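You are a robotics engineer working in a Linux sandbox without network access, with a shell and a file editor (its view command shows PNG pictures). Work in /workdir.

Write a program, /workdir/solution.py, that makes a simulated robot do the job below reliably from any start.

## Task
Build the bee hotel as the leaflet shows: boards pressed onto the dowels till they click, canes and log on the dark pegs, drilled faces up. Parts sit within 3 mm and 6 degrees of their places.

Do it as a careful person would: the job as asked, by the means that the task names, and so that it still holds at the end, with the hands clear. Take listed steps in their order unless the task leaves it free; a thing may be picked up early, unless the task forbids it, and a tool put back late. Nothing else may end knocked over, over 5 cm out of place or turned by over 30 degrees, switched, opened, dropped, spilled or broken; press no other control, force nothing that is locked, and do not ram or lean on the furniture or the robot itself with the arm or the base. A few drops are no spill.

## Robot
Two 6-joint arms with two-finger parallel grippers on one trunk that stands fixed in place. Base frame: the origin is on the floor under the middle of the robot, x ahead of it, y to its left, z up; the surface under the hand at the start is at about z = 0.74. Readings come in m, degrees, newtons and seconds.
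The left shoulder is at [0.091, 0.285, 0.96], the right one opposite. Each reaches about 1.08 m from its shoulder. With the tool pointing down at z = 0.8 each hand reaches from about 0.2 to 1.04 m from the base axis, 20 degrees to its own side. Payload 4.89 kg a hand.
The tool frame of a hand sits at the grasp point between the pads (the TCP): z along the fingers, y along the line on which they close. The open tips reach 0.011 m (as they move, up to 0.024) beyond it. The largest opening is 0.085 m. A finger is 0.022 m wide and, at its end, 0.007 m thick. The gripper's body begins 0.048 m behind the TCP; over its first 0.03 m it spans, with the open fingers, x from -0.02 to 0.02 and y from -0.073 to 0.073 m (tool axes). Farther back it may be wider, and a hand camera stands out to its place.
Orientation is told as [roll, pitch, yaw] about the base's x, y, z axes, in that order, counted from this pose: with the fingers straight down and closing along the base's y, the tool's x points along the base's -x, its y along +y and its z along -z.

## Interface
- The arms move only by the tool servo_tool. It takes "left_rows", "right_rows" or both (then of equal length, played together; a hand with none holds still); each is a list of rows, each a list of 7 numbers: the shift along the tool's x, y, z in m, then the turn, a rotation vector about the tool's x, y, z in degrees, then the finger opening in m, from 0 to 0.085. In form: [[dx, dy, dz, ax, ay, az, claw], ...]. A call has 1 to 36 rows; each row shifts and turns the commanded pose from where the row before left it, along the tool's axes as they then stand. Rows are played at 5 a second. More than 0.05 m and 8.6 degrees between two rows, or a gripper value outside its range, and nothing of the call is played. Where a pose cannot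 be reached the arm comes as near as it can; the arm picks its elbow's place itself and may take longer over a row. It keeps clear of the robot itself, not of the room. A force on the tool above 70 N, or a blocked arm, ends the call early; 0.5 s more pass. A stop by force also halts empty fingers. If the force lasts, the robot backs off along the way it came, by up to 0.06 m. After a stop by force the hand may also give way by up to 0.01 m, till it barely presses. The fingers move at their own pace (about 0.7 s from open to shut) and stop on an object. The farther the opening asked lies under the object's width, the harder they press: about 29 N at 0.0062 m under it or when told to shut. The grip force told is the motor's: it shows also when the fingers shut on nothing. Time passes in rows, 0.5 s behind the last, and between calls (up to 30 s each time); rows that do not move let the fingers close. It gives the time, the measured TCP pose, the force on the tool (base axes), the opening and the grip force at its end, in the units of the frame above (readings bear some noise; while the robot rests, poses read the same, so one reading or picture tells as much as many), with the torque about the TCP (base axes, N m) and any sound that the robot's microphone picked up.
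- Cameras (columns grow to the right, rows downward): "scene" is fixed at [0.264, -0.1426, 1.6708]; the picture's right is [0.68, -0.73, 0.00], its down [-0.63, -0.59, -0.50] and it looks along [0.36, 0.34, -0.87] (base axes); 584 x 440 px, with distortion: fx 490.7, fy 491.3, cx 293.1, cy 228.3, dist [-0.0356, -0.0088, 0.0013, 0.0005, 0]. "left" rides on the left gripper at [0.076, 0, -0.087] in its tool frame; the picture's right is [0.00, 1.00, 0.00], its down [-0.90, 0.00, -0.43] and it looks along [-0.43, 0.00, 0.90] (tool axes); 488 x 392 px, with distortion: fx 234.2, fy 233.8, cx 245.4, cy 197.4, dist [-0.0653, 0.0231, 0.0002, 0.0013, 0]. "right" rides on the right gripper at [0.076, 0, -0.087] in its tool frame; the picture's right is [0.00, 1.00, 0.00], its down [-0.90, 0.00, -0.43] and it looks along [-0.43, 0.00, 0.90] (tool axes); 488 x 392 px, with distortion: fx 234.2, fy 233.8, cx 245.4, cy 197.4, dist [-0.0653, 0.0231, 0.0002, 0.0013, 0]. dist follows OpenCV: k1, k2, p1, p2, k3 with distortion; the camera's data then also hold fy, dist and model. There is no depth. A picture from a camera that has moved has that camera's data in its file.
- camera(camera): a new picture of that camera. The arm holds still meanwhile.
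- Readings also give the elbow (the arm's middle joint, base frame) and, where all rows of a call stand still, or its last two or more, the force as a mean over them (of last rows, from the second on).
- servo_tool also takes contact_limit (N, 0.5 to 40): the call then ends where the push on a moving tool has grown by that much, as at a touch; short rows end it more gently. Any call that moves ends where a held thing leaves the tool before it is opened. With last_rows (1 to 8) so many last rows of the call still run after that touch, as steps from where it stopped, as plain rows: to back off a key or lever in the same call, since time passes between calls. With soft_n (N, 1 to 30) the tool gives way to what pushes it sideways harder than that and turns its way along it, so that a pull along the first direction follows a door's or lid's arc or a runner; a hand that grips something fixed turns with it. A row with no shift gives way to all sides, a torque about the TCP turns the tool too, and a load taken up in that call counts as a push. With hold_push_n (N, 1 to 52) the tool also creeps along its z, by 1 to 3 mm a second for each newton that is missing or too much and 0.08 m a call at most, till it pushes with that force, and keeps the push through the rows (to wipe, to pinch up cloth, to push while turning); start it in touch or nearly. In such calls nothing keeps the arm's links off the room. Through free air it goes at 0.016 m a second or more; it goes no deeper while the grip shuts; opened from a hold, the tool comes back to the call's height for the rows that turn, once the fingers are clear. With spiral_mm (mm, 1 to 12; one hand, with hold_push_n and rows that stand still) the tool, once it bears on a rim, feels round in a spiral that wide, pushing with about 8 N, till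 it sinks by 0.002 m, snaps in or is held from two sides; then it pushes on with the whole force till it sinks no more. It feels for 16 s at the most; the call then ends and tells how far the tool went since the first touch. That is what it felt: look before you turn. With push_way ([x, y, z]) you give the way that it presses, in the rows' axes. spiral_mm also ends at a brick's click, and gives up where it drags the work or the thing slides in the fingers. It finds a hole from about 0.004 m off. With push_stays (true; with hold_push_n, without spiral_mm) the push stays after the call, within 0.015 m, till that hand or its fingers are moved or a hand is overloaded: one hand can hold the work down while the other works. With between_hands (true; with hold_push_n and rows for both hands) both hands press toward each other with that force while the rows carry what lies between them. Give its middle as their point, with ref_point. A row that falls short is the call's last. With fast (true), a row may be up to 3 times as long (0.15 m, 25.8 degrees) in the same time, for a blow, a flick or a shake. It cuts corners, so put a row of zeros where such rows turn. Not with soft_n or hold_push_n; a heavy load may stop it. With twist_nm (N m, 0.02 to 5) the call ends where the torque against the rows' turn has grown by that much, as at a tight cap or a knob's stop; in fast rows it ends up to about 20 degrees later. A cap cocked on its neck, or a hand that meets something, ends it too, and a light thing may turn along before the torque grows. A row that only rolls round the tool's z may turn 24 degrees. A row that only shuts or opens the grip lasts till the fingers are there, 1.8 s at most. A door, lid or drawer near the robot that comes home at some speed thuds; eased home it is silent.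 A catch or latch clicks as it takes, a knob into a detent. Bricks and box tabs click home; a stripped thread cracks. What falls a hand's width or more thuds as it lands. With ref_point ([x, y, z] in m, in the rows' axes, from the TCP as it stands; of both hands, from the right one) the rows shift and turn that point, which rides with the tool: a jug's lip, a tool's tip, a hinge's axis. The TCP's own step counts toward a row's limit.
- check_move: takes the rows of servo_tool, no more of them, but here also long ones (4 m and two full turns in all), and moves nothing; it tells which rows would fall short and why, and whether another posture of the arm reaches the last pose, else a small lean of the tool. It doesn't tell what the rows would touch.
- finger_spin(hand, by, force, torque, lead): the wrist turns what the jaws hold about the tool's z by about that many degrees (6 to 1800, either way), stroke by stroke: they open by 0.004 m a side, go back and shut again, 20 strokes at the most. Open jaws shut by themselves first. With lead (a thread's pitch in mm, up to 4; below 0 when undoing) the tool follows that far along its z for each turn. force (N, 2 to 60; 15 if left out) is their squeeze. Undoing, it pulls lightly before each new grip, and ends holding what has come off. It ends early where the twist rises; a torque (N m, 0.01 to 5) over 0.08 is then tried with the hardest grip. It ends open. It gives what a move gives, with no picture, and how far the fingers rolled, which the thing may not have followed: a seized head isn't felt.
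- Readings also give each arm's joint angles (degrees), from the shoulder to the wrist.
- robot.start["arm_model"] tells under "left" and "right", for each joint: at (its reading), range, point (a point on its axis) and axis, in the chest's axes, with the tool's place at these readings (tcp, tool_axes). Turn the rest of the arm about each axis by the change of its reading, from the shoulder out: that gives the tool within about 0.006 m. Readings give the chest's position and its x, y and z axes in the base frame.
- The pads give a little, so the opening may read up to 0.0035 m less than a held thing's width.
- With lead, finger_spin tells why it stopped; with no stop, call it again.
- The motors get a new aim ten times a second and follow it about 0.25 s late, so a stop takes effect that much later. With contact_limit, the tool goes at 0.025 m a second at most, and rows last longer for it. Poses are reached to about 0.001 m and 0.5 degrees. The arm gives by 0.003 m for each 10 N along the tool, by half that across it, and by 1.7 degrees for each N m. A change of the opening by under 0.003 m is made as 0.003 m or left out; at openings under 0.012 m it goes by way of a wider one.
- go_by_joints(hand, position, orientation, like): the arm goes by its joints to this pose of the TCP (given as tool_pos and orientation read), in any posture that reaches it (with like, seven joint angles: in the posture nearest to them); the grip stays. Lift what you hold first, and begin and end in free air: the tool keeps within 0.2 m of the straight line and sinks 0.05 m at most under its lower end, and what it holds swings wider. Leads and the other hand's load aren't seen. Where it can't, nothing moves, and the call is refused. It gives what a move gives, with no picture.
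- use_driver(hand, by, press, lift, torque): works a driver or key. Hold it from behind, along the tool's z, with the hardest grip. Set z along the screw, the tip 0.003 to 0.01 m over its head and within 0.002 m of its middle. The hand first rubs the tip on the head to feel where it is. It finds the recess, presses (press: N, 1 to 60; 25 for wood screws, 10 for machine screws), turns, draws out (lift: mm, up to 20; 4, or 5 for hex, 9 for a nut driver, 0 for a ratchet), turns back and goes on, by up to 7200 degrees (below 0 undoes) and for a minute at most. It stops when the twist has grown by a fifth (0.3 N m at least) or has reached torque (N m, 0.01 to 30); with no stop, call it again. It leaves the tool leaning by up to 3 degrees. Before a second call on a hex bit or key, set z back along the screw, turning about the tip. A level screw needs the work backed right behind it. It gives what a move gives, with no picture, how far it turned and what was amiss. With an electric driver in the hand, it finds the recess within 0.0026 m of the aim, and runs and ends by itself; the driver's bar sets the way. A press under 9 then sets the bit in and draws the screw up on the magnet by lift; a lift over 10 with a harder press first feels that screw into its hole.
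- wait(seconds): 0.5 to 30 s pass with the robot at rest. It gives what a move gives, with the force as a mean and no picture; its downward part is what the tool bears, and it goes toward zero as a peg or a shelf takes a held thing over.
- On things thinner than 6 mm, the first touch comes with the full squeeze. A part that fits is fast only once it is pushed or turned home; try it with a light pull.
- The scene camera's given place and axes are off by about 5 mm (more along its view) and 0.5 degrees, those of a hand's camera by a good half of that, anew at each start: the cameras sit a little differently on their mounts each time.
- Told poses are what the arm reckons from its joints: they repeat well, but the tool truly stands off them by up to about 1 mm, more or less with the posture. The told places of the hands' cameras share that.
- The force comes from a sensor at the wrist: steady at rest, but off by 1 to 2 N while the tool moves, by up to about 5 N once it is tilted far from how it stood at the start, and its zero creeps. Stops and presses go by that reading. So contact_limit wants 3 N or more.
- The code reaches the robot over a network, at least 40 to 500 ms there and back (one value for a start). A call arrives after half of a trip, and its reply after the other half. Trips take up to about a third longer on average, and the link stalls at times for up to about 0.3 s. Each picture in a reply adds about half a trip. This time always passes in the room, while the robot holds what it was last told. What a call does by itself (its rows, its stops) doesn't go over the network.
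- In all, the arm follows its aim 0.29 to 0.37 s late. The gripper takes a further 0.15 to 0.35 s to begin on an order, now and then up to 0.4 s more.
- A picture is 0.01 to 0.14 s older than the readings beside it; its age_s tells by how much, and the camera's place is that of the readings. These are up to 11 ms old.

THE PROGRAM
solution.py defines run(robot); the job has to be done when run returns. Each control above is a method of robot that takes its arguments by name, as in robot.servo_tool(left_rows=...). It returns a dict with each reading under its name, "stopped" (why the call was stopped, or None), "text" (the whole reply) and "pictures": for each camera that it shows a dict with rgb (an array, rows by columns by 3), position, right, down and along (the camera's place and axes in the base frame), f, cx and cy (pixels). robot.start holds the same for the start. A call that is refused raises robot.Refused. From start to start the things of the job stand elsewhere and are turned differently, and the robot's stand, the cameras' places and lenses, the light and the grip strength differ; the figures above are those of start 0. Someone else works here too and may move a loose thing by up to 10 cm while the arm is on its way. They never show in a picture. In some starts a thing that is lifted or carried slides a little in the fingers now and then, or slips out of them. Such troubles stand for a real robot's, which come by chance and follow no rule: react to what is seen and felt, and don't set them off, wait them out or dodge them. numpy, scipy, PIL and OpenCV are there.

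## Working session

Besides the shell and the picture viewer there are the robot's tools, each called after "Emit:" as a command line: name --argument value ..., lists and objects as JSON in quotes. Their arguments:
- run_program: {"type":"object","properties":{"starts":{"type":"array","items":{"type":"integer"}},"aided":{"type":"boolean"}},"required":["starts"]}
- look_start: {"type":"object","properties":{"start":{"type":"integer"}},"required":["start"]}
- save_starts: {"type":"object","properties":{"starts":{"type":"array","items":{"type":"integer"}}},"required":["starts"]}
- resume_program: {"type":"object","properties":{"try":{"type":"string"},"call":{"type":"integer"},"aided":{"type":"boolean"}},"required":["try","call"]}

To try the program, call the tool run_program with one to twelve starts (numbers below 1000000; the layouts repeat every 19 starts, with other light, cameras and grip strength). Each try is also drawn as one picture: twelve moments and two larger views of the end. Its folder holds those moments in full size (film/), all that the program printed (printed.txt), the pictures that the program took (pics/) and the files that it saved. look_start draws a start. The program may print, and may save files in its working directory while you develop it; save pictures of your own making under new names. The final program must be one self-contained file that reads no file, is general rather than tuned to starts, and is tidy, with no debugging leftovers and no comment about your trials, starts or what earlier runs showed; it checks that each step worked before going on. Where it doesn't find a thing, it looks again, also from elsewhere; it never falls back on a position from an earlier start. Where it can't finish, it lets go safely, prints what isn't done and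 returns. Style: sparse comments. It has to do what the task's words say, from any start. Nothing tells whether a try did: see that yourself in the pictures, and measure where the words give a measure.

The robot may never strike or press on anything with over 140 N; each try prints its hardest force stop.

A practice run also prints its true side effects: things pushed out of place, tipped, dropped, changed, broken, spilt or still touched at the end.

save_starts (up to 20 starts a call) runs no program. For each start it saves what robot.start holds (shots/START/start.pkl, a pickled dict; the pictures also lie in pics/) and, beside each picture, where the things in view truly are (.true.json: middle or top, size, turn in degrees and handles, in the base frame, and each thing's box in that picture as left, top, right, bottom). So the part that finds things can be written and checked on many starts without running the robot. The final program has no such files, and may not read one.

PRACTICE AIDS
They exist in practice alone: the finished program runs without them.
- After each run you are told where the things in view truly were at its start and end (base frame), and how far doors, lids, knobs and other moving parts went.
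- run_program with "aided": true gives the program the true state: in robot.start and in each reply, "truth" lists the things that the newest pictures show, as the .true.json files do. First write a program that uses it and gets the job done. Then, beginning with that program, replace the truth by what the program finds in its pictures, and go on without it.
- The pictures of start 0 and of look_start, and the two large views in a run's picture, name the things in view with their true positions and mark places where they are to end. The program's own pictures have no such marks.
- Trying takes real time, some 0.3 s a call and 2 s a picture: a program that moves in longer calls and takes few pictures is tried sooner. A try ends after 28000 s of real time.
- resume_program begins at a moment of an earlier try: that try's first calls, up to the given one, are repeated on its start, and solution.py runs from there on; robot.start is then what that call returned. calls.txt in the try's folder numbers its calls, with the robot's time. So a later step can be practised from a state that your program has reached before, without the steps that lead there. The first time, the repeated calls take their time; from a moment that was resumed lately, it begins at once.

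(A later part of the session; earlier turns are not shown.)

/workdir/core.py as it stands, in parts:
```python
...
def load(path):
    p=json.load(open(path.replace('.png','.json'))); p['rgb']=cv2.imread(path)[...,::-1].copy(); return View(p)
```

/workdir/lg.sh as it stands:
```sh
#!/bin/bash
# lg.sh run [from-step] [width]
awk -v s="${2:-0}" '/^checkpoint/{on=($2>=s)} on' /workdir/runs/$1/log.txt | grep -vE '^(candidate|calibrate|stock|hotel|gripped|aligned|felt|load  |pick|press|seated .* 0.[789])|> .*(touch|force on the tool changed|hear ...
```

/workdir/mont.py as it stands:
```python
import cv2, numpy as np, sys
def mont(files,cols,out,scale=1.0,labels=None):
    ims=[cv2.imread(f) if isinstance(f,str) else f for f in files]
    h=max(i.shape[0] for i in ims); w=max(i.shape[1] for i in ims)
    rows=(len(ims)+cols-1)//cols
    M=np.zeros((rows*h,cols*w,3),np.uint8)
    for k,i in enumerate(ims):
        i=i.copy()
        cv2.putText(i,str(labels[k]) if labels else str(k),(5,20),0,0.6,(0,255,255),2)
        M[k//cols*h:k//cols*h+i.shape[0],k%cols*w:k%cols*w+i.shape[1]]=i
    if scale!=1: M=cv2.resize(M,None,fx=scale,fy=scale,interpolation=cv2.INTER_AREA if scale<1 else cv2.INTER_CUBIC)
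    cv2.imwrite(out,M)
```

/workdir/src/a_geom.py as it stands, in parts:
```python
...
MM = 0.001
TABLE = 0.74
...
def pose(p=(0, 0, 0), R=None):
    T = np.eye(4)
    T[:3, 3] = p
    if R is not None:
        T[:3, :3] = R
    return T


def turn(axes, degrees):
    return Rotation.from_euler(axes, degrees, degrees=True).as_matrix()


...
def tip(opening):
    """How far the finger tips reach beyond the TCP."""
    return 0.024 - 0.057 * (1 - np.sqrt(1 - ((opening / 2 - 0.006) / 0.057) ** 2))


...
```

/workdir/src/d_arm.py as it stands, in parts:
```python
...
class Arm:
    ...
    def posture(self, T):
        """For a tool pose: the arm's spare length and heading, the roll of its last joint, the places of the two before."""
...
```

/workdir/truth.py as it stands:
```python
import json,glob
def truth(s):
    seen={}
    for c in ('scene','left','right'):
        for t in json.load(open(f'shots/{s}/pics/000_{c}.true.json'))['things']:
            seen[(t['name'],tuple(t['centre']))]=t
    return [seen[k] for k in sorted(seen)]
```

```bash
cd /workdir; sed -n 288,366p src/e_job.py
```

```text
                thing = Thing(kind, flat(*P[:2], 0, yaw) @ rest)
                T = thing.T @ grip
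                if arm.reaches(T) and self.bench.room(apply(thing.T, thing.shape.corners)).min() > 0.015:
                    if min(thing.gap(t) for t in self.things) > 0.028:
                        options.append((self.cost(arm, T, width), thing))
            for cost, thing in sorted(options, key=lambda o: o[0])[:5]:
                T = thing.T @ grip
                if np.isfinite(cost) and self.grasps([thing], [self.left], better) and arm.can(arm.above(T), T):
                    return thing
        raise Trouble(f"there is no room for the {kind}")

    def set_down(self, arm):
        thing = self.free_place(arm)
        note("set_down", show(thing.T), show(thing.T @ inv(arm.load.H) @ pose(R=DOWN)))  #dev
        self.travel(arm, arm.above(thing.T @ inv(arm.load.H)))
        arm.gauge(arm.look())
        self.travel(arm, raised(thing.T, 0.03) @ inv(arm.load.H))
        if not arm.feel(0.04, 3):
            raise Trouble(f"the table is not felt under the {thing.kind}")
        thing.T = levelled(arm.T @ arm.load.H, thing.T)
        arm.release(0.016)
        arm.withdraw()
        if thing.upright and not self.unsure:
            self.loose.append(thing)
        elif not self.examine(thing):
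            raise Trouble(f"the {thing.kind} does not stay where it was put")

    def slide(self, thing, way):
        """Presses the shut fingers on a thing over the first of some spots, and draws it along the others."""
        top = 1 - thing.shape.hit(apply(inv(thing.T), (*way[0], 1)), -thing.T[2:3, :3], 0)[0]
        options = [(np.inf, None, None)]
        for arm, yaw, lean in itertools.product((self.left, self.right), range(0, 360, 30), (0, 25)):
            poses = [pose((*P, top), facing(yaw, lean)) @ pose((0, 0, -tip(0))) for P in way]
            if arm.reaches(*poses) and all(self.clears(arm, T, 0) for T in poses[::-3]):
                options.append((self.cost(arm, poses[0], 0, thing), arm, poses))
        cost, arm, poses = min(options, key=lambda o: o[0])
        if not np.isfinite(cost):
            raise Trouble(f"the {thing.kind} is out of reach")
        note("slide", arm.name, show(poses[0]), show(poses[-1]), cost)  #dev
        arm.claw = 0
        self.travel(arm, raised(poses[0], 0.025))
        if not arm.feel(0.04, 4):
            raise Trouble(f"the {thing.kind} is not felt where it should be")
        poses = [raised(T, arm.T[2, 3] - T[2, 3]) for T in poses]
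        arm.move(*poses[1:], pace=0.005, hold_push_n=8, push_way=(-arm.T[2, :3]).tolist(), contact_limit=20)
        note("slid", show(arm.T), arm.force)  #dev
        thing.T = shifted(thing.T, (arm.T - poses[0])[:3, 3] * [1, 1, 0])
        arm.move(raised(arm.T, 0.02), pace=0.008)

    def ledges(self):
        """Places along the table's front edge where a level hand takes what juts out: its arm and two poses on its way."""
        found = {}
        for arm in (self.left, self.right):
            arm.fly(arm.rest)
        for y, arm, slant in itertools.product(np.arange(0.12, self.bench.end - 0.1, 0.024), (self.left, self.right), (60, 45, 30)):
            R = turn("zyz", [-90 * arm.side, 90, -slant * arm.side])
            T = pose((self.bench.front - 0.012, y + 0.016 * arm.side, TABLE + 0.006), R) @ pose((0, 0, -tip(0.012)))
            before = shifted(T, (-0.065, 0.02 * arm.side, 0))
            if y not in found and arm.posture(before).joints[:, 1].max() < self.bench.end - 0.055:
                if arm.can(arm.above(before), before, T, arm.above(T)):
                    found[y] = arm, before, T
        note("ledges", [(round(y, 2), a.name, round(heading(T[:3, 2]))) for y, (a, _, T) in found.items()])  #dev
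        return found

    def way_out(self, thing):
        """Spots along which a part gets clear of the others and comes to jut out at one of the ledges."""
        front, size = self.bench.front, thing.shape.radius
        cells = grid(np.array([[front + 0.018, BENCH[0, 1]], BENCH[1]]), TABLE + 5 * MM, 0.012)
        P = cells.reshape(-1, 3)
        room = np.min([t.distances(P) for t in self.things + self.racks if t is not thing] + [self.bench.end - 0.08 - P[:, 1]], 0)
        toll = 1 + ((size - room).clip(0) / 0.006) ** 2 + 3 * (P[:, 0] < front + size)
        toll = (toll + 200 * (self.bench.at(self.bench.heights, P + (size, 0, 0)) > 0)).reshape(cells.shape[:2])
        total = np.full(np.add(toll.shape, 2), np.inf)
        total[1, 1:-1] = [t if any(abs(y - ledge) < 6 * MM for ledge in self.ledges) else 1e4 for y, t in zip(cells[0, :, 1], toll[0])]
        moves = list(itertools.product((-1, 0, 1), repeat=2))
        for _, move in itertools.product(range(150), moves):
            total[1:-1, 1:-1] = np.minimum(total[1:-1, 1:-1], np.roll(total, move, (0, 1))[1:-1, 1:-1] + toll * np.hypot(*move))
        at = np.add(np.unravel_index(np.argmin(np.linalg.norm(P - thing.middle, axis=1)), toll.shape), 1)
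```

```bash
cd /workdir; cat src/d_arm.py; cat dev.py; cat drop.py
```

```text
# ---------------------------------------------------------------- arms

OPEN = 0.085
CLEAR = 0.872
LANE = 0.78
LEAST_STEP = freedom((1, 1, 1), (0.5, 0.5, 0.5))

Posture = collections.namedtuple("Posture", "spare swing roll joints")
Load = collections.namedtuple("Load", "kind H width grip")


class Trouble(Exception):
    """A step did not go as it should."""


def facing(yaw, lean=0):
    """The tool's axes with the camera behind it and the fingers leaning ahead, both along yaw."""
    return turn("yz", [-lean, yaw]) @ DOWN


class Arm:
    def __init__(self, robot, name):
        self.robot, self.name = robot, name
        self.side = 1 if name == "left" else -1
        self.rest = pose((0.45, 0.41 * self.side, 1.08), DOWN)
        self.fix = np.eye(4)
        self.claw, self.load, self.snaps = OPEN, None, 0
        self.read(robot.start)
        model = robot.start["arm_model"][name]
        chest = pose(robot.start["chest position"], np.array(robot.start["chest axes"]).T)
        points, across = np.array(model["point"]), np.array(model["axis"][1])
        in_plane = points - np.outer(points @ across, across)
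        self.base = apply(chest, points[0])
        self.length = sum(np.linalg.norm(in_plane[b] - in_plane[a]) for a, b in ((1, 3), (3, 4)))
        self.offset = abs((points[5] - points[0]) @ across)
        wrist = model["tcp"] - points[5]
        self.wrist, self.hand = abs(wrist @ model["axis"][5]), abs(wrist @ model["axis"][6])

    def read(self, reply):
        self.T = pose(reply[self.name + "_tool_pos"], turn("xyz", reply[self.name + "_orientation"]) @ DOWN)
        self.force = np.array(reply[self.name + "_ft_force"])
        self.opening = reply[self.name + "_finger_gap"]
        self.snaps += sum(line.startswith("heard") and ("snap" in line or "click" in line) for line in reply["text"].splitlines())
        log_reply(self, reply)  #dev
        if self.load and (self.opening < (self.load.width - 4) * MM or "left the tool" in reply["text"]):
            kind, self.load = self.load.kind, None
            raise Trouble(f"the {kind} left the {self.name} hand")

    def posture(self, T):
        """For a tool pose: the arm's spare length and heading, the roll of its last joint, the places of the two before."""
        w = T[:3, 3] - self.hand * T[:3, 2] - self.base
        swing = np.arctan2(w[1], w[0]) + self.side * np.arcsin(min(self.offset / np.hypot(w[0], w[1]), 1))
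        across = np.array([-np.sin(swing), np.cos(swing), 0])
        ahead = unit(np.cross(T[:3, 2], across))
        joints = np.array([w, w - self.wrist * ahead + self.side * self.offset * across])
        roll = np.degrees(np.arctan2(-ahead @ T[:3, 1], -ahead @ T[:3, 0]))
        return Posture(self.length - np.linalg.norm(joints[1]), np.degrees(swing), roll, joints + self.base)

    def reaches(self, *poses, spare=0.012):
        """Whether the arm takes these poses with its wrist above the parts and away from the trunk."""
        return all(p.spare > spare and abs(p.roll) < 160 and (p.joints.min(0) > (0.3, -np.inf, WRIST_FLOOR)).all() for p in map(self.posture, poses))

    def split(self, T):
        """A pose as position, lean and a yaw that is unwound like the last joint."""
        axis = np.cross(-UP, T[:3, 2])
        lean = unit(axis) * np.radians(angle(-UP, T[:3, 2]))
        _, swing, roll, _ = self.posture(T)
        yaw = heading(Rotation.from_rotvec(-lean).apply(-T[:3, 0]))
        return np.r_[T[:3, 3], lean, swing + roll + wrap(yaw - swing - roll)]

    def shape(self):
        hand = gripper(round(self.opening / MM))
        return hand.joined(SHAPES[self.load.kind], self.load.H) if self.load else hand

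    def above(self, T):
        """The pose, raised till hand and load clear all that stands on the table."""
        return raised(T, max(CLEAR - min(lowest(self.shape(), T), lowest(gripper(85, True), T)), 0))

    def play(self, rows, **options):
        rows = [[*map(float, row), self.claw] for row in rows]
        reply = self.robot.servo_tool(**{self.name + "_rows": rows}, **options)
        self.read(reply)
        return reply["stopped"]

    def rows(self, targets, pace, swing=7.5):
        """Straight ways from target to target, in multiples of the servo's least steps."""
        T, rows = self.T, []
        for start, target in zip((T, *targets), targets):
            a, b = self.split(start), self.split(target)
            degrees = np.degrees(np.linalg.norm(b[3:6] - a[3:6])) + abs(b[6] - a[6])
            n = int(np.ceil(max(np.linalg.norm(b[:3] - a[:3]) / pace, degrees / swing, 1)))
            steps = np.r_[0.35, 0.7, np.ones(n - 2), 0.7, 0.35] if n > 2 and pace > 0.01 else np.ones(n)
            for c in a + np.outer(np.cumsum(steps) / steps.sum(), b - a):
                aim = pose(c[:3], Rotation.from_rotvec(c[3:6]).as_matrix() @ turn("z", c[6]) @ DOWN)
                row = np.round(twist(inv(T) @ aim) / LEAST_STEP) * LEAST_STEP
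                if row.any():
                    T = T @ nudge(row)
                    rows.append([*row[:3], *np.degrees(row[3:])])
        return rows

    def can(self, *targets):
        """Whether the robot's own check finds nothing against a way through the targets."""
        rows = [[*map(float, row), self.claw] for row in self.rows(targets, 0.1, 20)[:36]]
        return not rows or "fall short" not in self.robot.check_move(**{self.name + "_rows": rows})["text"]

    def move(self, *targets, pace=0.04, **options):
        """Goes through the targets. Returns why it stopped, if it did."""
        rows = self.rows(targets, pace)
        for first in range(0, len(rows), 36):
            stopped = self.play(rows[first:first + 36], **options)
            if stopped:
                return stopped
        return None

    def go(self, *targets, **options):
        """A move that has to arrive."""
        stopped = self.move(*targets, **options)
        if stopped or np.linalg.norm(self.T[:3, 3] - targets[-1][:3, 3]) > 6 * MM:
            raise Trouble(f"the {self.name} hand did not get where it should: {stopped}")

    def fly(self, T):
        """Goes up and over to T; long ways and turns are made in front of the leaflet, those of a level hand at its rest."""
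        if max(self.T[2, 2], T[2, 2]) > -0.5 and T is not self.rest:
            self.fly(self.rest)
        way = [self.above(self.T), T]
        if np.linalg.norm((T - self.T)[:2, 3]) > 0.08 or np.linalg.norm(twist(inv(self.T) @ T)[3:]) > 0.35:
            way[1:1] = [shifted(W, (min(LANE - W[0, 3] + min(self.hand * W[0, 2], 0), 0), 0, 0)) for W in way]
        self.go(*way)

    def lower(self, T):
        """A gentle move that may end at a touch just short of T."""
        stopped = self.move(T, pace=0.01, contact_limit=5)
        if np.linalg.norm((self.T - T)[:3, 3]) > (3 if stopped else 6) * MM:
            raise Trouble(f"the {self.name} hand met something on its way down")

    def withdraw(self, by=0.035):
        """Draws the fingers straight back, then goes up."""
        self.move(self.T @ pose((0, 0, -by)), pace=0.008)
        self.move(self.above(self.T), pace=0.02)

    def align(self, T, point):
        """Turns the tool as T, then brings a point of the tool's frame to where T has it."""
        self.go(T)
        for _ in range(8):
            error = apply(inv(self.T) @ T, point) - point
            if np.abs(error[:2]).max() < 0.35 * MM:
                return
            self.play([np.r_[error, 0, 0, 0]])

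    def feel(self, depth, limit=5):
        """Goes down by depth at most. Returns whether it touched."""
        return bool(self.move(raised(self.T, -depth), pace=0.004, contact_limit=limit))

    def push(self, force, **options):
        self.play(np.zeros((6, 6)), hold_push_n=force, **options)

    def grip(self, claw):
        self.claw = float(np.clip(claw, 0, OPEN))
        self.play(np.zeros((2, 6)))

    def seize(self, kind, grip, T):
        """Shuts on a part that is in that grip with the tool at T, and lifts it."""
        width = breadth(kind, grip)
        self.grip(0)
        if abs(self.opening - width * MM) > 4 * MM:
            raise Trouble(f"the {self.name} hand did not get hold of the {kind}")
        self.load = Load(kind, nudge(twist(inv(self.T) @ T) * [1, 0, 1, 0, 1, 0]) @ inv(grip), width, grip)
        note("gripped", self.opening * 1000, self.force)  #dev
        self.go(raised(self.T, 0.03), pace=0.008)
        self.go(self.above(self.T))

    def release(self, by):
        self.load = None
        self.grip(self.opening + by)

    def look(self):
        self.read(self.robot.wait(seconds=0.5))
        return View(self.robot.camera(camera=self.name)["pictures"][self.name], self.T, self.shape(), self.fix)

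    def gauge(self, view, anew=True):
        """Fits the load in a view. Takes its pose in the fingers anew, or tells whether it seems to have slid."""
        kind, H = self.load[:2]
        bare = copy.copy(view)
        bare.hand = gripper(round(self.opening / MM))
        pads, fits = view.tool @ pose((0, 0, 0.02)), []
        for down, pitch in itertools.product(range(0, 26, 4), (0, -6, 6)):
            start = pads @ pose((0, 0, down * MM), turn("y", pitch)) @ inv(pads) @ view.tool @ H
            T, share = fit(Thing(kind, start), [bare], (), HELD, pads)
            fits.append((share - 0.005 * (min(down, 12) + 2 * abs(pitch)), inv(view.tool) @ T))
        share, best = max(fits, key=lambda f: f[0])
        T, same = fit(Thing(kind, view.tool @ H), [bare], (), HELD / 3, pads, (2, 1.5))
        note("load", "anew" * anew, tshow(inv(H) @ best), share, same, tshow(inv(view.tool @ H) @ T), true_load(self, Thing(kind, view.tool @ H)))  #dev
        if anew and max(share, same) > 0.5:
            self.load = self.load._replace(H=best if share > same + 0.06 else inv(view.tool) @ T)
        return share > max(same + 0.1, 0.5) and apart(SHAPES[kind], H, best) > 2.5 * MM

    def viewpoint(self, P, yaw, distance, lean=0):
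        """A pose with P in the free part of the picture; the tool leans further ahead where that is needed to reach."""
        yaw += heading(P - self.base)
        for lean in range(lean, 45, 5):
            R = facing(yaw, lean)
            ray = R @ MOUNT[:3, :3] @ unit(np.array([0, -0.35 if self.load else -0.15, 1]))
            T = self.above(pose(P - distance * ray - R @ MOUNT[:3, 3], R))
            if self.reaches(T, spare=0.03):
                return T
        return None
import json as _json, warnings as _w; _w.simplefilter('ignore',UserWarning)
def load_view(path,opening=0.085,fix=None):
    p=_json.load(open(path.replace('.png','.json'))); p['rgb']=cv2.imread(path)[...,::-1].copy()
    u,_,v=np.linalg.svd(np.array([p['right'],p['down'],p['along']],float).T)
    return View(p,pose(p['position'],u@v)@inv(MOUNT),gripper(round(opening/MM)),np.eye(4) if fix is None else fix)
def pack(v):
    return dict(rgb=v.rgb.astype(np.uint8),f=v.focal[0],fy=v.focal[1],cx=v.centre[0],cy=v.centre[1],dist=v.dist,tool=v.tool,fix=v.fix.copy())
def unpack(p,opening=85): return View(p,p['tool'],gripper(opening),p['fix'])
def from_truth(t):
    kind=[k for k in SHAPES if k in t['name']][0]
    c=t['centre']
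    if kind=='back': return Thing(kind,flat(c[0],c[1],TABLE+PLATE,t['yaw']))
    return Thing(kind,flat(c[0],c[1],t['foot_top_z'][0],t['yaw']+(90 if kind=='side' else 0)),0.772 if kind in DOWEL_SPAN else t['foot_top_z'][0])
def overlay(view,things,scale=2,others=None,crop=None):
    im=cv2.resize(view.rgb.astype(np.uint8)[...,::-1],None,fx=scale,fy=scale,interpolation=cv2.INTER_CUBIC)
    for t in things:
        P,D=view.edges(t.shape,t.T,[(o.shape,o.T) for o in (others or things) if o is not t],t.floor)
        if len(P):
            for p in (view.project(apply(t.T,P))+.5)*scale: cv2.circle(im,(int(p[0]),int(p[1])),scale//4,(255,255,0),-1)
    if crop: im=im[crop[1]*scale:crop[3]*scale,crop[0]*scale:crop[2]*scale]
    return im
def show(T):
    e=Rotation.from_matrix(T[:3,:3]).as_euler('xyz',degrees=True)
    return '[%.1f %.1f %.1f | %.2f %.2f %.2f]'%(*T[:3,3]*1000,*e)
def tshow(T):
    v=twist(T); return '[%.2f %.2f %.2f | %.2f %.2f %.2f]'%(*v[:3]*1000,*np.degrees(v[3:]))
_LOG=None
def note(*a):
    print(*[round(x,3) if isinstance(x,(float,np.floating)) else x for x in a],file=_LOG,flush=True)
def log_reply(arm,reply):
    extra=[l[:110].replace('the force on the tool changed by as much as was asked; the commanded pose now lies on the r','touch') for l in reply['text'].split('\n') if l and not l.startswith(('left','right','clock','chest'))]
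    if extra: note('      >',reply.get('clock'),arm.name,extra)

import pickle as _pickle, os as _os, time as _time
RESUME=None
class Spy:
    calls=0; truth=None
    def __init__(s,r): global _LOG; _LOG=open('log.txt','w'); Spy.tl=open('truth.jsonl','w'); s._r=r; s.start=r.start; s.Refused=r.Refused
    def __getattr__(s,n):
        f=getattr(s._r,n)
        def g(**k):
            Spy.calls+=1; o=f(**k)
            if n=='camera':
                Spy.truth=o.get('truth'); Spy.pic=Spy.calls
                if Spy.truth: Spy.tl.write(_json.dumps(dict(call=Spy.calls,clock=o.get('clock'),position=list(map(float,o['pictures'][k['camera']]['position'])),truth=Spy.truth),default=lambda x:np.asarray(x).tolist())+'\n'); Spy.tl.flush()
            return o
        return g
def true_load(arm,thing):
    if not Spy.truth: return ''
    c=[t for t in Spy.truth if thing.kind in t['name']]
    if not c: return ''
    t=min(c,key=lambda t:np.linalg.norm(t['centre']-thing.middle))
    d=(t['centre']-thing.middle)@thing.T[:3,:3]*1000
    return 'true %s tilt %s'%(np.round(d,1),t['tilt']) if np.linalg.norm(d)<40 else ''
def checkpoint(job):
    b=job.bench
    st=dict(calls=Spy.calls,hotel=job.hotel.T,n=len(job.built),loose=[(t.kind,t.T,t.floor) for t in job.loose],racks=[(t.kind,t.T) for t in job.racks],bench=(b.rooms.astype(np.float16),b.heights.astype(np.float16),b.front,b.end),fix=(job.left.fix,job.right.fix),claw=job.left.claw)
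    import gzip
    _pickle.dump(st,gzip.open('state_%02d.pkl'%len(job.built),'wb')); note('checkpoint',len(job.built),'call',Spy.calls,STEPS[len(job.built)].kind,'cpu %.0f'%_time.process_time())
    if len(job.built)>=STOPAT: raise SystemExit('stop')
def restore(job):
    if not RESUME: return
    import gzip
    st=_pickle.load(gzip.open(RESUME,'rb')); Spy.calls=st['calls']
    job.built=list(STEPS[:st['n']]); sh=SHAPES['back']
    for s in job.built: sh=sh.joined(SHAPES[s.kind],s.place)
    job.hotel=Thing('back',st['hotel'],shape=sh); job.loose=[Thing(*t[:3]) for t in st['loose']]; job.racks=[Thing(*t) for t in st['racks']]
    b=job.bench=Bench.__new__(Bench); b.rooms,b.heights,b.front,b.end=st['bench']; b.rooms=b.rooms.astype(np.float32); b.heights=b.heights.astype(np.float32); b.cells=grid(BENCH,TABLE,CELL)
    b.cells=b.cells[:,:b.rooms.shape[1]]
    job.left.fix[:],job.right.fix[:]=st['fix']; job.left.claw=st['claw']

MAXTROUBLE=99; STOPAT=99
def stop_here():
    global MAXTROUBLE
    MAXTROUBLE-=1
    if MAXTROUBLE<0: raise SystemExit('too many troubles')

class Drop:
    due=None; clock=0; done=set(); rng=None; job=None
DROPS=None; ORDER=None; CHANCE=1.0
_read,_play,_seize,_init=Arm.read,Arm.play,Arm.seize,Job.__init__
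def _i(self,robot):
    if ORDER:
        first=[STEPS[k] for k in ORDER]; STEPS[:]=first+[s for k,s in enumerate(STEPS) if k not in ORDER]
    _init(self,robot); Drop.job=self
    Drop.seed=int(abs(robot.start['left_tool_pos'][0]*1e4)+robot.start['pictures']['left']['f']*1000)
Job.__init__=_i
def _r(self,reply):
    Drop.clock=reply.get('clock',Drop.clock); _read(self,reply)
Arm.read=_r
def _s(self,kind,grip,T):
    n=len(Drop.job.built); Drop.due=None
    if n not in Drop.done and (DROPS is None or n in DROPS):
        Drop.done.add(n); rng=np.random.default_rng([Drop.seed,n])
        if rng.random()<CHANCE: Drop.due=rng.uniform(0.8,8); Drop.t0=None
    _seize(self,kind,grip,T)
Arm.seize=_s
def _p(self,rows,**options):
    if self.load and Drop.due is not None:
        if Drop.t0 is None: Drop.t0=Drop.clock
        k=max(int((Drop.t0+Drop.due-Drop.clock)/0.2)-2,0)
        if k<len(rows):
            Drop.due=None; kind=self.load.kind; wide=min(self.opening+0.008,OPEN); self.load=None
            self.read(self.robot.servo_tool(**{self.name+'_rows':[[*map(float,r),0.0 if i<k else wide] for i,r in enumerate(list(rows)[:k+3])]}))
            self.grip(wide); self.grip(0); note('DROPPED',kind,show(self.T))
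            raise Trouble('let go on purpose')
    return _play(self,rows,**options)
Arm.play=_p
```

```bash
cd /workdir; ./lg.sh 034_start51 0 200 | head -70; echo ------; ./lg.sh 034_start56 0 200 | head -60
```

```text
checkpoint 0 call 44 roof cpu 72
grasp left roof [755.0 437.8 855.4 | -0.00 0.00 62.78] 12 0.418
TROUBLE laid flat
stray roof [593.9 340.4 763.8 | 94.28 12.09 110.35] 0.919 true [-0.  -0.1  0. ] tilt 78
examine roof [624.1 403.1 749.2 | 77.94 3.85 19.51] 0.898 [ 0.04 -0.46  0.    0.13] tilt 77.963 tint 0.976 True true [-0.2  0.3  0.3] tilt 78
stray roof [593.9 340.4 763.7 | 94.27 12.09 110.35] 0.919 true [-0.  -0.1  0. ] tilt 78
ledges [(np.float64(0.24), 'right', 60), (np.float64(0.26), 'right', 60), (np.float64(0.29), 'right', 60), (np.float64(0.31), 'right', 60), (np.float64(0.34), 'right', 60), (np.float64(0.36), 'right',
slide left [641.1 357.2 789.5 | 180.00 0.00 180.00] [562.0 384.0 789.5 | 180.00 0.00 180.00] 0.059
slid [564.6 384.5 775.6 | 179.70 0.50 179.90] [4.3 0.3 8.1]
examine roof [570.0 420.5 746.0 | -90.00 0.00 -160.62] 0.97 [-0.   -0.16 -0.25  0.78] tilt 90.0 tint 0.942 True true [-0.6  0.  -0.5] tilt 90
slide left [586.6 373.3 775.7 | 180.00 0.00 180.00] [526.0 384.0 775.7 | 180.00 0.00 180.00] 0.08
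slid [526.3 384.5 775.9 | -179.70 0.10 179.80] [2.9 1.1 7.2]
examine roof [521.0 430.4 746.0 | -90.00 0.00 -161.24] 0.997 [ 0.5  -0.   -0.2  -0.22] tilt 90.0 tint 0.901 True true [0.2 0.  0. ] tilt 90
slide left [537.1 383.1 775.7 | 180.00 0.00 180.00] [454.0 384.0 775.7 | 180.00 0.00 180.00] 0.099
slid [455.3 383.6 775.7 | -179.80 0.50 -179.90] [ 4.4 -0.5  8.2]
ledge right [412.0 347.2 746.0 | 90.00 0.00 150.00] 
      > 322.5 right ['the right forearm leant on something, up to 76 N', 'hardest press of base, trunk or arm so far: 71 N', 'stops so far: 1', 'stopped in row 7 (right hand): the arm was blocked (for
TROUBLE the right hand met something on its way down
      > 324.2 right ['the right forearm leant on something, up to 26 N', 'hardest press of base, trunk or arm so far: 71 N', 'stops so far: 1']
      > 326.3 right ['the right forearm leant on something, up to 23 N', 'hardest press of base, trunk or arm so far: 71 N', 'stops so far: 1']
TROUBLE the right hand did not get where it should: None
stray roof [420.8 370.1 739.5 | 85.77 -0.25 105.94] 0.878 true [-0.7  2.8  0.2] tilt 90
examine roof [454.6 430.5 746.0 | 90.00 -0.00 16.95] 0.987 [ 0.   -0.22 -0.    0.46] tilt 90.0 tint 0.878 True true [-0.1 -0.  -0.3] tilt 90
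stray roof [516.8 397.4 746.8 | -94.12 -0.29 105.92] 0.876 true [-0.8 -2.8 -0.2] tilt 90
slide left [469.2 382.7 775.7 | 180.00 0.00 180.00] [454.0 384.0 775.7 | 180.00 0.00 180.00] 0.115
slid [455.7 383.8 775.6 | 179.90 0.20 -179.80] [ 3.4 -1.   7.7]
ledge right [412.0 347.2 746.0 | 90.00 0.00 150.00] true [12.5 -0.   4.6] tilt 90
      > 415.4 right ['the right forearm leant on something, up to 67 N', 'hardest press of base, trunk or arm so far: 71 N', 'stops so far: 2', 'stopped in row 7 (right hand): the arm was blocked (for
TROUBLE the right hand met something on its way down
TROUBLE the right hand did not get where it should: None
stray roof [446.4 432.6 743.8 | 90.27 -4.03 15.27] 0.874 true [0.4 2.4 0.5] tilt 90
examine roof [445.8 431.6 746.0 | 90.00 -0.00 16.08] 0.999 [ 0.47  0.   -0.22 -0.  ] tilt 90.0 tint 0.885 True true [ 0.4 -0.  -0.3] tilt 90
stray roof [507.7 397.6 747.0 | -94.23 -0.27 105.28] 0.871 true [-0.6 -2.6 -0.5] tilt 90
slide left [459.7 383.6 775.7 | 180.00 0.00 180.00] [454.0 384.0 775.7 | 180.00 0.00 180.00] 0.119
slid [455.5 384.1 775.8 | -179.90 0.00 -179.90] [ 1.8 -0.5  7.3]
ledge right [412.0 347.2 746.0 | 90.00 0.00 150.00] true [ 4.3 -0.   1.3] tilt 90
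      > 508.3 right ['the right forearm leant on something, up to 100 N', 'hardest press of base, trunk or arm so far: 97 N', 'stops so far: 3', 'stopped in row 7 (right hand): the arm was blocked (fo
TROUBLE the right hand met something on its way down
------
checkpoint 0 call 44 roof cpu 71
grasp left roof [640.7 413.1 855.6 | 0.04 0.01 56.70] 12 0.37
TROUBLE laid flat
stray roof [841.8 500.1 745.7 | -90.10 -0.45 74.88] 0.997 true [ 0.9 -0.3 -0.2] tilt 90
examine roof [745.4 526.1 746.0 | -90.00 0.00 -105.17] 0.986 [-0.   -0.33  0.45 -0.  ] tilt 90.0 tint 0.972 True true [-1.   0.   0.1] tilt 90
stray roof [806.6 561.4 746.0 | -90.43 0.11 164.88] 0.994 true [-0.2 -0.3 -0.9] tilt 90
ledges [(np.float64(0.14), 'right', 30), (np.float64(0.17), 'left', -60), (np.float64(0.19), 'left', -60), (np.float64(0.22), 'left', -60), (np.float64(0.24), 'left', -60), (np.float64(0.26), 'left', 
slide left [793.6 513.0 775.7 | 180.00 0.00 -150.00] [625.0 552.0 775.7 | 180.00 0.00 -150.00] 0.103
slid [627.1 552.4 775.8 | -180.00 0.30 -149.90] [3.4 0.5 7.7]
examine roof [613.1 562.0 746.0 | 90.00 -0.00 72.88] 0.989 [ 0.54 -0.3  -0.   -0.  ] tilt 90.0 tint 0.967 True true [ 0.7 -0.  -0.1] tilt 90
slide left [660.9 547.3 775.7 | 180.00 0.00 -150.00] [625.0 552.0 775.7 | 180.00 0.00 -150.00] 0.045
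slid [627.1 552.3 775.9 | 180.00 0.30 -150.00] [ 3.6 -0.8  6.8]
examine roof [588.6 566.5 746.0 | 90.00 -0.00 72.57] 0.984 [ 0.44 -0.25 -0.   -0.  ] tilt 90.0 tint 0.963 True true [ 0.3 -0.  -0.4] tilt 90
slide left [636.3 551.6 775.7 | 180.00 0.00 -150.00] [553.0 504.0 775.7 | 180.00 0.00 -150.00] 0.034
slid [554.0 504.8 775.7 | -179.60 0.40 -149.90] [ 3.7 -0.1  8.8]
ledge right [511.0 467.2 746.0 | 90.00 0.00 150.00] 
      > 351.1 right ['the right forearm leant on something, up to 51 N', 'hardest press of base, trunk or arm so far: 50 N']
TROUBLE the right hand did not get where it should: None
      > 352.4 right ['the right forearm leant on something, up to 76 N', 'hardest press of base, trunk or arm so far: 73 N', 'stops so far: 1', 'stopped in row 3 (right hand): the arm was blocked (for
      > 354.1 right ['the right forearm leant on something, up to 67 N', 'hardest press of base, trunk or arm so far: 73 N', 'stops so far: 2', 'stopped in row 5 (right hand): the arm was blocked; the
      > 355.6 right ['the right forearm leant on something, up to 81 N', 'hardest press of base, trunk or arm so far: 73 N', 'stops so far: 3', 'stopped in row 4 (right hand): the arm was blocked (for
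TROUBLE the right hand did not get where it should: stopped in row 4 (right hand): the arm was blocked (forearm on something outside); the commanded pose is now the measured one
      > 357.3 right ['the right forearm leant on something, up to 22 N', 'hardest press of base, trunk or arm so far: 73 N', 'stops so far: 3']
      > 360.1 right ['the right forearm leant on something, up to 35 N', 'hardest press of base, trunk or arm so far: 73 N', 'stops so far: 3']
find_hotel [0.83, 0.15, 0.22, 0.37, 0.34, 0.83]
set_down [643.0 -62.1 790.0 | -20.00 90.00 0.00] [661.7 -55.3 839.5 | -0.00 -12.37 20.00]
load anew [4.05 0.10 3.98 | 0.16 -3.99 0.20] 0.798 0.448 [-0.07 -0.17 0.34 | 0.03 0.02 -0.09] true [11.1 -0.   9.3] tilt 88
examine roof [647.3 -60.5 790.0 | -19.90 90.00 0.00] 0.894 [ 0.69 -1.94 -0.19  0.01] tilt 90.0 tint 0.775 True true [0.  0.2 0.8] tilt 90
grasp left roof [700.0 -41.4 836.4 | -0.00 -30.00 -160.10] 12 5.676
set_down [675.0 -15.0 740.0 | 0.00 0.00 40.00] [710.3 14.6 796.2 | -0.00 60.00 40.00]
load anew [0.64 0.03 -0.02 | 0.05 -0.13 -0.13] 0.967 0.965 [0.60 0.08 -0.01 | 0.08 -0.11 -0.12] true [ 0.4 -0.1 -0.5] tilt 0
examine roof [675.0 -14.1 740.0 | 0.00 -0.00 40.21] 0.92 [ 0.01 -0.34 -2.01 -0.31] tilt 0.0 tint 0.732 True true [ 0.1  0.1 -0. ] tilt 0
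grasp left roof [675.9 -13.8 847.0 | 0.00 -0.00 40.16] 12 0.543
load anew [-0.35 -0.20 0.52 | -0.04 -0.32 -0.25] 0.84 0.778 [-0.30 -0.05 0.26 | 0.00 0.12 -0.06] true [-0.9  0.4 -0.4] tilt 1
checkpoint 1 call 287 roof cpu 130
```

```bash
cd /workdir; ./lg.sh 034_start49 0 200 | head -40; echo ------; ./lg.sh 034_start47 0 200 | head -40; echo -----; ./lg.sh 034_start45 0 200 | head -50; cat tmp/x.py | head -40
```

```text
checkpoint 0 call 44 roof cpu 71
grasp left roof [755.2 574.0 855.4 | 0.01 -0.00 87.05] 12 0.532
TROUBLE laid flat
stray roof [921.6 342.7 748.6 | -86.39 3.35 80.10] 0.944 true [ 0.4 -0.2  0.6] tilt 86
examine roof [880.9 400.8 749.1 | -86.42 -3.53 169.93] 0.943 [ 0.   -0.35 -0.36  0.53] tilt 86.428 tint 0.923 True true [ 0.4  0.2 -0.3] tilt 86
stray roof [823.3 360.2 754.9 | 93.61 3.33 80.08] 0.943 true [ 0.4  0.2 -0.6] tilt 86
ledges [(np.float64(0.12), 'right', 60), (np.float64(0.14), 'right', 60), (np.float64(0.17), 'right', 60), (np.float64(0.19), 'right', 60), (np.float64(0.22), 'left', -60), (np.float64(0.24), 'left', 
slide left [872.4 351.6 781.9 | 180.00 0.00 180.00] [779.5 348.0 781.9 | 180.00 0.00 180.00] 0.039
slid [782.1 348.3 782.1 | -179.90 0.90 179.90] [3.3 1.1 7.4]
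examine roof [770.5 365.4 753.0 | 90.06 7.99 59.40] 0.942 [ 0.1   0.37 -0.23  0.  ] tilt 90.056 tint 0.808 True true [ 1.1  0.2 -0.2] tilt 82
slide left [813.5 339.9 782.7 | 180.00 0.00 180.00] [719.5 324.0 782.7 | 180.00 0.00 180.00] 0.406
slid [719.3 322.8 763.7 | -179.70 0.20 -180.00] [0.4 1.1 1.3]
examine roof [835.1 381.4 746.0 | -82.02 -0.10 149.65] 0.873 [-0.51  0.    0.   -0.68] tilt 82.025 tint 0.933 True true [ 0.3 -0.1 -0.2] tilt 82
slide left [810.1 338.7 782.7 | 180.00 0.00 120.00] [719.5 324.0 782.7 | 180.00 0.00 120.00] 0.534
slid [719.3 324.5 774.5 | 179.90 0.00 120.20] [0.3 0.8 3.7]
examine roof [756.5 364.3 752.8 | 90.13 7.67 55.98] 0.89 [ 0.    0.01 -0.25  0.  ] tilt 90.13 tint 0.805 True true [ 0.5  0.3 -0.3] tilt 82
slide left [797.9 336.3 782.5 | 180.00 0.00 120.00] [707.5 324.0 782.5 | 180.00 0.00 120.00] 0.533
slid [708.3 323.7 778.2 | 179.80 0.30 120.10] [ 2.4 -0.1  4.2]
examine roof [792.6 370.8 746.0 | 82.17 0.09 -32.54] 0.902 [ 0.   -0.02 -0.51  0.  ] tilt 82.167 tint 0.905 True true [-0.5  0.3 -0.8] tilt 82
slide left [765.9 329.1 782.6 | 180.00 0.00 180.00] [671.5 312.0 782.6 | 180.00 0.00 180.00] 0.029
slid [673.4 312.8 776.3 | 179.80 1.10 -179.80] [3.  0.4 5.2]
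examine roof [756.4 381.5 750.0 | -87.14 4.66 159.71] 0.881 [-0.31  0.12 -0.   -0.19] tilt 87.145 tint 0.938 True true [-0.1 -0.5 -0.3] tilt 87
slide left [738.9 334.7 782.2 | 180.00 0.00 150.00] [671.5 312.0 782.2 | 180.00 0.00 150.00] 0.285
slid [673.0 311.8 775.5 | 179.90 0.30 149.80] [2.9 0.2 5.5]
examine roof [688.2 365.6 746.0 | -90.00 0.00 -176.52] 0.973 [-0.   -0.   -0.17 -0.31] tilt 90.0 tint 0.921 True true [ 0.2  0.  -0.3] tilt 90
slide left [691.2 315.7 775.7 | 180.00 0.00 180.00] [599.5 312.0 775.7 | 180.00 0.00 180.00] 0.023
slid [601.5 311.6 775.7 | -179.90 0.50 -179.90] [ 4.  -0.4  8.2]
ledge left [557.5 348.8 746.0 | -90.00 0.00 -150.00] 
set_down [650.0 271.7 790.0 | -120.00 -90.00 0.00] [655.0 280.3 831.8 | 0.00 63.28 -120.00]
load anew [-3.30 -0.24 0.58 | -0.35 -0.52 -0.08] 0.543 0.471 [-0.06 -0.12 -0.21 | -0.04 -0.15 -0.04] true [-12.1  -0.9  -0.3] tilt 89
examine roof [647.6 268.6 790.0 | -119.96 -90.00 0.00] 0.978 [ 0.72  0.01 -0.3  -1.97] tilt 90.0 tint 0.784 True true [-0.   0.3  0.3] tilt 90
grasp left roof [684.5 332.7 836.4 | 0.00 30.00 60.04] 12 4.325
set_down [885.0 375.0 740.0 | 0.00 0.00 80.00] [876.9 329.3 814.2 | 0.00 -59.80 80.00]
load anew [0.38 0.24 0.50 | 0.11 -0.42 -0.06] 1.0 0.993 [0.09 0.22 0.35 | 0.10 -0.10 -0.04] true [ 1.2 -0.2 -0.4] tilt 0
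examine roof [885.3 374.9 740.0 | 0.00 0.00 80.24] 0.965 [ 0.01 -0.33 -1.99 -0.34] tilt 0.0 tint 0.715 True true [ 0.   0.3 -0. ] tilt 0
grasp left roof [885.4 375.2 847.0 | 0.00 0.00 80.19] 12 0.617
load anew [-0.36 -0.48 0.14 | -0.44 -0.18 0.06] 0.924 0.905 [-0.57 -0.28 0.16 | -0.28 0.29 0.02] true [-1.  -0.4  0.1] tilt 1
find_hotel [0.86, 0.24, 0.24, 0.35, 0.27, 0.23]
seated [0.19 0.04 0.04 | -0.03 -0.28 0.27] 1.0 0.548 true [ 0.1 -0.8  0. ] tilt 0
checkpoint 1 call 350 roof cpu 191
------
checkpoint 0 call 44 roof cpu 71
grasp left roof [688.3 630.1 855.2 | 0.01 -0.00 115.44] 12 0.711
TROUBLE laid flat
stray roof [863.1 561.7 754.0 | -81.47 -8.64 138.76] 0.933 true [-0.4  0.2 -0.6] tilt 81
examine roof [868.8 491.9 753.0 | -81.13 8.20 50.22] 0.921 [ 0.    0.   -0.58 -0.62] tilt 81.224 tint 0.954 True true [-0.  -0.5 -0.6] tilt 81
stray roof [794.2 556.3 768.9 | 98.74 8.46 50.05] 0.933 true [ 0.7 -0.2  0.4] tilt 81
ledges [(np.float64(0.17), 'left', -60), (np.float64(0.19), 'left', -60), (np.float64(0.22), 'left', -60), (np.float64(0.24), 'left', -60), (np.float64(0.26), 'left', -60), (np.float64(0.29), 'left', 
slide left [831.5 524.4 790.4 | 180.00 0.00 -150.00] [887.5 600.0 790.4 | 180.00 0.00 -150.00] 0.103
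slid [888.3 598.2 776.5 | -179.60 0.20 -149.90] [ 0.1 -3.9  8.6]
examine roof [908.7 547.2 746.0 | -90.00 -0.00 49.00] 0.981 [ 0.3  -0.11 -0.24 -0.08] tilt 90.0 tint 0.824 True true [ 0.  0. -0.] tilt 90
slide left [871.0 580.0 775.7 | 180.00 0.00 -150.00] [683.5 744.0 775.7 | 180.00 0.00 -150.00] 0.079
slid [685.1 746.0 776.2 | 179.80 0.10 -150.00] [4.6 0.4 8.8]
examine roof [739.3 785.9 746.0 | -90.00 0.00 155.27] 0.89 [-0.22  0.   -0.   -0.16] tilt 90.0 tint 0.604 True true [-0.3  0.  -0.7] tilt 90
slide left [718.4 740.5 775.7 | 180.00 0.00 120.00] [575.5 696.0 775.7 | 180.00 0.00 120.00] 4.166
slid [576.2 697.6 776.3 | 179.30 0.00 119.80] [1.8 0.7 6.6]
examine roof [551.0 718.7 746.0 | 90.00 0.00 81.01] 0.981 [ 0.  -0.3 -0.   0. ] tilt 90.0 tint 0.483 True true [ 0.2 -0.   0.6] tilt 90
slide left [600.4 710.9 775.7 | 180.00 0.00 -150.00] [551.5 624.0 775.7 | 180.00 0.00 -150.00] 0.091
slid [551.4 625.7 776.2 | 179.40 0.30 -150.00] [-0.9  3.7  6.9]
ledge left [500.7 652.0 746.0 | -90.00 0.00 -120.00] 
set_down [675.0 360.0 840.0 | 180.00 0.00 -20.00] [691.5 354.0 844.3 | 0.00 20.81 -20.00]
load anew [-0.77 0.13 3.51 | -0.10 0.51 -0.23] 0.541 0.549 [-0.34 0.09 1.40 | -0.00 0.16 -0.07] true [12.  -0.1  4.9] tilt 4
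examine roof [686.6 355.7 740.0 | -0.00 0.00 159.49] 0.912 [-2.   -0.35  0.01 -0.  ] tilt 0.0 tint 0.686 True true [-0.3 -0.5 -0. ] tilt 0
grasp left roof [686.8 355.3 847.0 | 0.00 -0.00 -20.21] 12 0.225
load anew [0.12 0.37 0.19 | 0.27 -0.40 0.06] 0.866 0.741 [-0.02 0.20 0.02 | 0.16 -0.00 0.03] true [0.4 0.6 0.4] tilt 0
SLID
load anew [-0.10 -0.24 -0.02 | -0.15 0.09 -0.01] 0.831 0.86 [-0.10 -0.13 0.07 | -0.08 0.06 0.01] true [ 0.1 -0.2  0.5] tilt 0
checkpoint 1 call 254 roof cpu 130
-----
checkpoint 0 call 44 roof cpu 71
grasp left roof [621.7 576.0 855.0 | 0.01 -0.01 117.08] 12 0.737
TROUBLE laid flat
stray roof [616.5 405.2 765.5 | -97.08 -8.86 32.05] 0.899 true [ 0.2 -0.6  0.1] tilt 83
examine roof [565.5 490.2 753.5 | -82.76 8.75 -147.85] 0.984 [-0.35 -0.09  0.3  -0.03] tilt 82.848 tint 0.895 True true [-0.2 -0.3 -0.3] tilt 83
stray roof [616.5 405.2 765.5 | -97.08 -8.87 32.05] 0.898 true [ 0.2 -0.6  0.1] tilt 83
ledges [(np.float64(0.22), 'right', 60), (np.float64(0.24), 'right', 60), (np.float64(0.26), 'right', 60), (np.float64(0.29), 'right', 60), (np.float64(0.31), 'left', -60), (np.float64(0.34), 'left', 
slide left [591.0 447.7 789.5 | 180.00 0.00 -150.00] [562.0 432.0 789.5 | 180.00 0.00 -150.00] 0.103
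slid [562.0 432.2 776.4 | -179.80 0.00 -149.80] [ 0.3 -0.2 -0.6]
examine roof [557.4 487.1 746.0 | -90.00 -0.00 -151.29] 0.996 [ 0.4   0.   -0.16 -0.25] tilt 90.0 tint 0.927 True true [-0.3  0.   0.5] tilt 90
slide left [581.5 443.3 775.7 | 180.00 0.00 -150.00] [502.0 432.0 775.7 | 180.00 0.00 -150.00] 0.105
slid [503.7 432.6 775.7 | -179.90 0.10 -150.10] [ 3.  -0.9  7.1]
ledge left [460.0 468.8 746.0 | -90.00 0.00 -150.00] 
set_down [585.0 360.0 840.0 | 180.00 0.00 160.00] [565.9 366.9 842.9 | -0.00 -1.09 -20.00]
load anew [-0.16 -0.26 6.56 | -0.00 -7.96 0.14] 0.538 0.446 [-0.17 -0.01 -0.24 | -0.01 0.07 0.04] true [-12.4   0.    3.9] tilt 178
examine roof [596.3 354.8 840.0 | -180.00 -0.00 159.93] 0.912 [ 3.73  0.    0.01 -0.35] tilt 180.0 tint 0.738 True true [0.3 0.1 0. ] tilt 180
grasp left roof [590.7 356.9 782.4 | -0.00 -30.00 -20.07] 12 10.099
TROUBLE the left hand met something on its way down
stray roof [550.9 371.6 790.3 | 109.62 89.87 89.69] 0.91 true [ 0.2  0.4 -0.1] tilt 180
examine roof [597.9 354.7 840.0 | 180.00 -0.00 160.03] 0.923 [-0.28  3.92  0.    0.01] tilt 180.0 tint 0.748 True true [-0.   0.4  0. ] tilt 180
stray roof [597.9 354.7 740.2 | -0.13 -0.05 160.08] 0.908 true [ 0.  -0.4 -0.2] tilt 180
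grasp left roof [592.2 356.7 836.4 | 0.00 -30.00 -19.97] 12 10.188
set_down [561.3 295.8 790.0 | -100.00 -90.00 0.00] [562.1 300.2 796.2 | 0.00 60.20 -100.00]
load anew [-0.07 -0.35 -0.69 | -0.19 0.05 -0.13] 0.985 0.884 [0.27 -0.26 -0.49 | -0.17 -0.26 -0.19] true [-0.2 -0.  -0.5] tilt 90
examine roof [561.4 296.7 790.0 | -99.65 -90.00 0.00] 0.927 [ 0.68  0.01 -0.34 -1.93] tilt 90.0 tint 0.835 True true [-0.   0.2  0.1] tilt 90
grasp left roof [577.2 389.8 816.5 | -0.00 45.00 80.35] 12 4.413
set_down [675.0 330.0 740.0 | 0.00 0.00 -20.00] [650.1 339.1 834.6 | -0.00 -45.00 -20.00]
load anew [0.06 -0.02 0.75 | 0.12 0.09 0.29] 0.926 0.916 [0.86 -0.07 0.29 | 0.05 -0.38 0.20] true [ 0.5 -0.2  0.3] tilt 0
examine roof [675.0 330.5 740.0 | 0.00 -0.00 -19.82] 0.891 [ 0.01 -0.27 -1.98 -0.  ] tilt 0.0 tint 0.74 True true [-0.2  0.5 -0. ] tilt 0
grasp left roof [675.4 330.3 847.0 | 0.00 -0.00 -19.61] 12 0.2
load anew [0.12 0.15 -1.14 | 0.28 0.40 -0.03] 0.99 0.965 [0.05 0.12 -0.27 | 0.21 0.30 0.02] true [0.3 0.2 0.4] tilt 1
checkpoint 1 call 323 roof cpu 119
ORDER=[15,16]; STOPAT=1; MAXTROUBLE=5; DROPS=[]
_gl=Job.gauge_load; _pl=Job.plans
def _g(self,step):
    if Drop.done: return _gl(self,step)
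    Drop.done.add(0); arm=self.left; rng=np.random.default_rng(Drop.seed)
    P=self.bare_spots(np.array([self.bench.front+rng.uniform(0.1,0.3),rng.uniform(0.2,0.55),TABLE]),0.07)[0]
    for yaw in rng.permutation(np.arange(0,360,15)):
        T=pose(P+0.065*UP,turn('xz',[35,yaw]))@pose(-SHAPES['roof'].middle)@inv(arm.load.H)
        if arm.reaches(T) and self.clears(arm,T): break
    self.travel(arm,T); arm.load=None; arm.grip(OPEN); arm.withdraw(0.06); raise Trouble('laid flat')
Job.gauge_load=_g
Job.plans=lambda self,step,things:_pl(self,step,[t for t in things if t in self.fallen or not Drop.done])
```

```bash
cd /workdir; export OMP_NUM_THREADS=1 OPENBLAS_NUM_THREADS=1; cat lib.py | head -20; cat > t56.py <<'E'
from lib import *
import pickle
class R: start=pickle.load(open('shots/20/start.pkl','rb'))
arms={n:Arm(R,n) for n in ('left','right')}
print(arms['left'].hand,arms['left'].wrist,arms['left'].offset)
for name,front,p,e in [('right',.435,(412,347.2,746),(90,0,150)),('right',.535,(511,467.2,746),(90,0,150)),('left',.5815,(557.5,348.8,746),(-90,0,-150)),('left',.5335,(500.7,652,746),(-90,0,-120)),('left',.484,(460,468.8,746),(-90,0,-150))]:
    T=pose(np.array(p)*MM,turn('xyz',e))
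    print(name,front,np.round(arms[name].posture(T).joints,3),np.round(arms[name].posture(T).joints[:,0]-front,3))
for front in (.435,.5,.585):
  for y in (.15,.25,.35,.45,.55,.65):
    o=[]
    for arm in arms.values():
      for slant in (60,45,30):
            Rr = turn("zyz", [-90 * arm.side, 90, -slant * arm.side])
            T = pose((front - 0.012, y + 0.016 * arm.side, TABLE + 0.006), Rr) @ pose((0, 0, -tip(0.012)))
            p=arm.posture(T); o.append('%s%d %.3f(%.2f)'%(arm.name[0],slant,p.joints[:,0].max()-front,p.spare))
    print(front,y,*o)
E
python3 t56.py
```

```text
import glob as _g
for _f in sorted(_g.glob('/workdir/src/*.py'))+['/workdir/dev.py']: exec(compile(open(_f).read(),_f,'exec'))
from mont import mont
from truth import truth
import glob,time,pickle
np.set_printoptions(suppress=True,precision=4,linewidth=160)
0.24210455999999997 0.09996400000000004 0.13395981999999998
right 0.435 [[0.291 0.138 0.746]
 [0.4   0.06  0.646]] [-0.144 -0.035]
right 0.535 [[0.39  0.258 0.746]
 [0.498 0.178 0.646]] [-0.145 -0.037]
left 0.5815 [[0.436 0.558 0.746]
 [0.351 0.662 0.846]] [-0.145 -0.231]
left 0.5335 [[0.291 0.773 0.746]
 [0.161 0.807 0.846]] [-0.242 -0.372]
left 0.484 [[0.339 0.678 0.746]
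 [0.219 0.738 0.846]] [-0.145 -0.265]
0.435 0.15 l60 -0.145(0.45) l45 -0.200(0.48) l30 -0.242(0.48) r60 -0.069(0.33) r45 -0.105(0.32) r30 -0.133(0.29)
0.435 0.25 l60 -0.145(0.59) l45 -0.200(0.65) l30 -0.242(0.70) r60 -0.050(0.26) r45 -0.092(0.24) r30 -0.125(0.21)
0.435 0.35 l60 -0.145(0.54) l45 -0.200(0.61) l30 -0.242(0.68) r60 -0.038(0.18) r45 -0.084(0.16) r30 -0.120(0.12)
0.435 0.45 l60 -0.145(0.46) l45 -0.200(0.53) l30 -0.242(0.61) r60 -0.031(0.09) r45 -0.080(0.07) r30 -0.117(0.03)
0.435 0.55 l60 -0.145(0.38) l45 -0.200(0.45) l30 -0.242(0.52) r60 -0.027(0.01) r45 -0.077(-0.02) r30 -0.115(-0.06)
0.435 0.65 l60 -0.145(0.29) l45 -0.200(0.35) l30 -0.242(0.42) r60 -0.023(-0.08) r45 -0.074(-0.11) r30 -0.114(-0.16)
0.5 0.15 l60 -0.145(0.41) l45 -0.200(0.44) l30 -0.242(0.45) r60 -0.078(0.29) r45 -0.116(0.30) r30 -0.143(0.27)
0.5 0.25 l60 -0.145(0.52) l45 -0.200(0.44) l30 -0.242(0.47) r60 -0.059(0.23) r45 -0.101(0.22) r30 -0.132(0.19)
0.5 0.35 l60 -0.145(0.48) l45 -0.200(0.55) l30 -0.242(0.62) r60 -0.046(0.15) r45 -0.091(0.14) r30 -0.126(0.11)
0.5 0.45 l60 -0.145(0.42) l45 -0.200(0.49) l30 -0.242(0.56) r60 -0.037(0.07) r45 -0.085(0.05) r30 -0.122(0.02)
0.5 0.55 l60 -0.145(0.34) l45 -0.200(0.41) l30 -0.242(0.48) r60 -0.032(-0.01) r45 -0.081(-0.03) r30 -0.119(-0.07)
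0.5 0.65 l60 -0.145(0.26) l45 -0.200(0.33) l30 -0.242(0.40) r60 -0.027(-0.10) r45 -0.078(-0.13) r30 -0.117(-0.17)
0.585 0.15 l60 -0.145(0.34) l45 -0.200(0.38) l30 -0.242(0.40) r60 -0.089(0.24) r45 -0.128(0.25) r30 -0.155(0.24)
0.585 0.25 l60 -0.145(0.44) l45 -0.200(0.38) l30 -0.242(0.42) r60 -0.069(0.18) r45 -0.112(0.18) r30 -0.142(0.16)
0.585 0.35 l60 -0.145(0.40) l45 -0.200(0.37) l30 -0.242(0.41) r60 -0.055(0.11) r45 -0.100(0.11) r30 -0.134(0.08)
0.585 0.45 l60 -0.145(0.35) l45 -0.200(0.42) l30 -0.242(0.38) r60 -0.045(0.03) r45 -0.092(0.02) r30 -0.128(-0.01)
0.585 0.55 l60 -0.145(0.29) l45 -0.200(0.36) l30 -0.242(0.43) r60 -0.038(-0.05) r45 -0.087(-0.06) r30 -0.124(-0.10)
0.585 0.65 l60 -0.145(0.21) l45 -0.200(0.28) l30 -0.242(0.35) r60 -0.033(-0.13) r45 -0.083(-0.15) r30 -0.121(-0.19)
```

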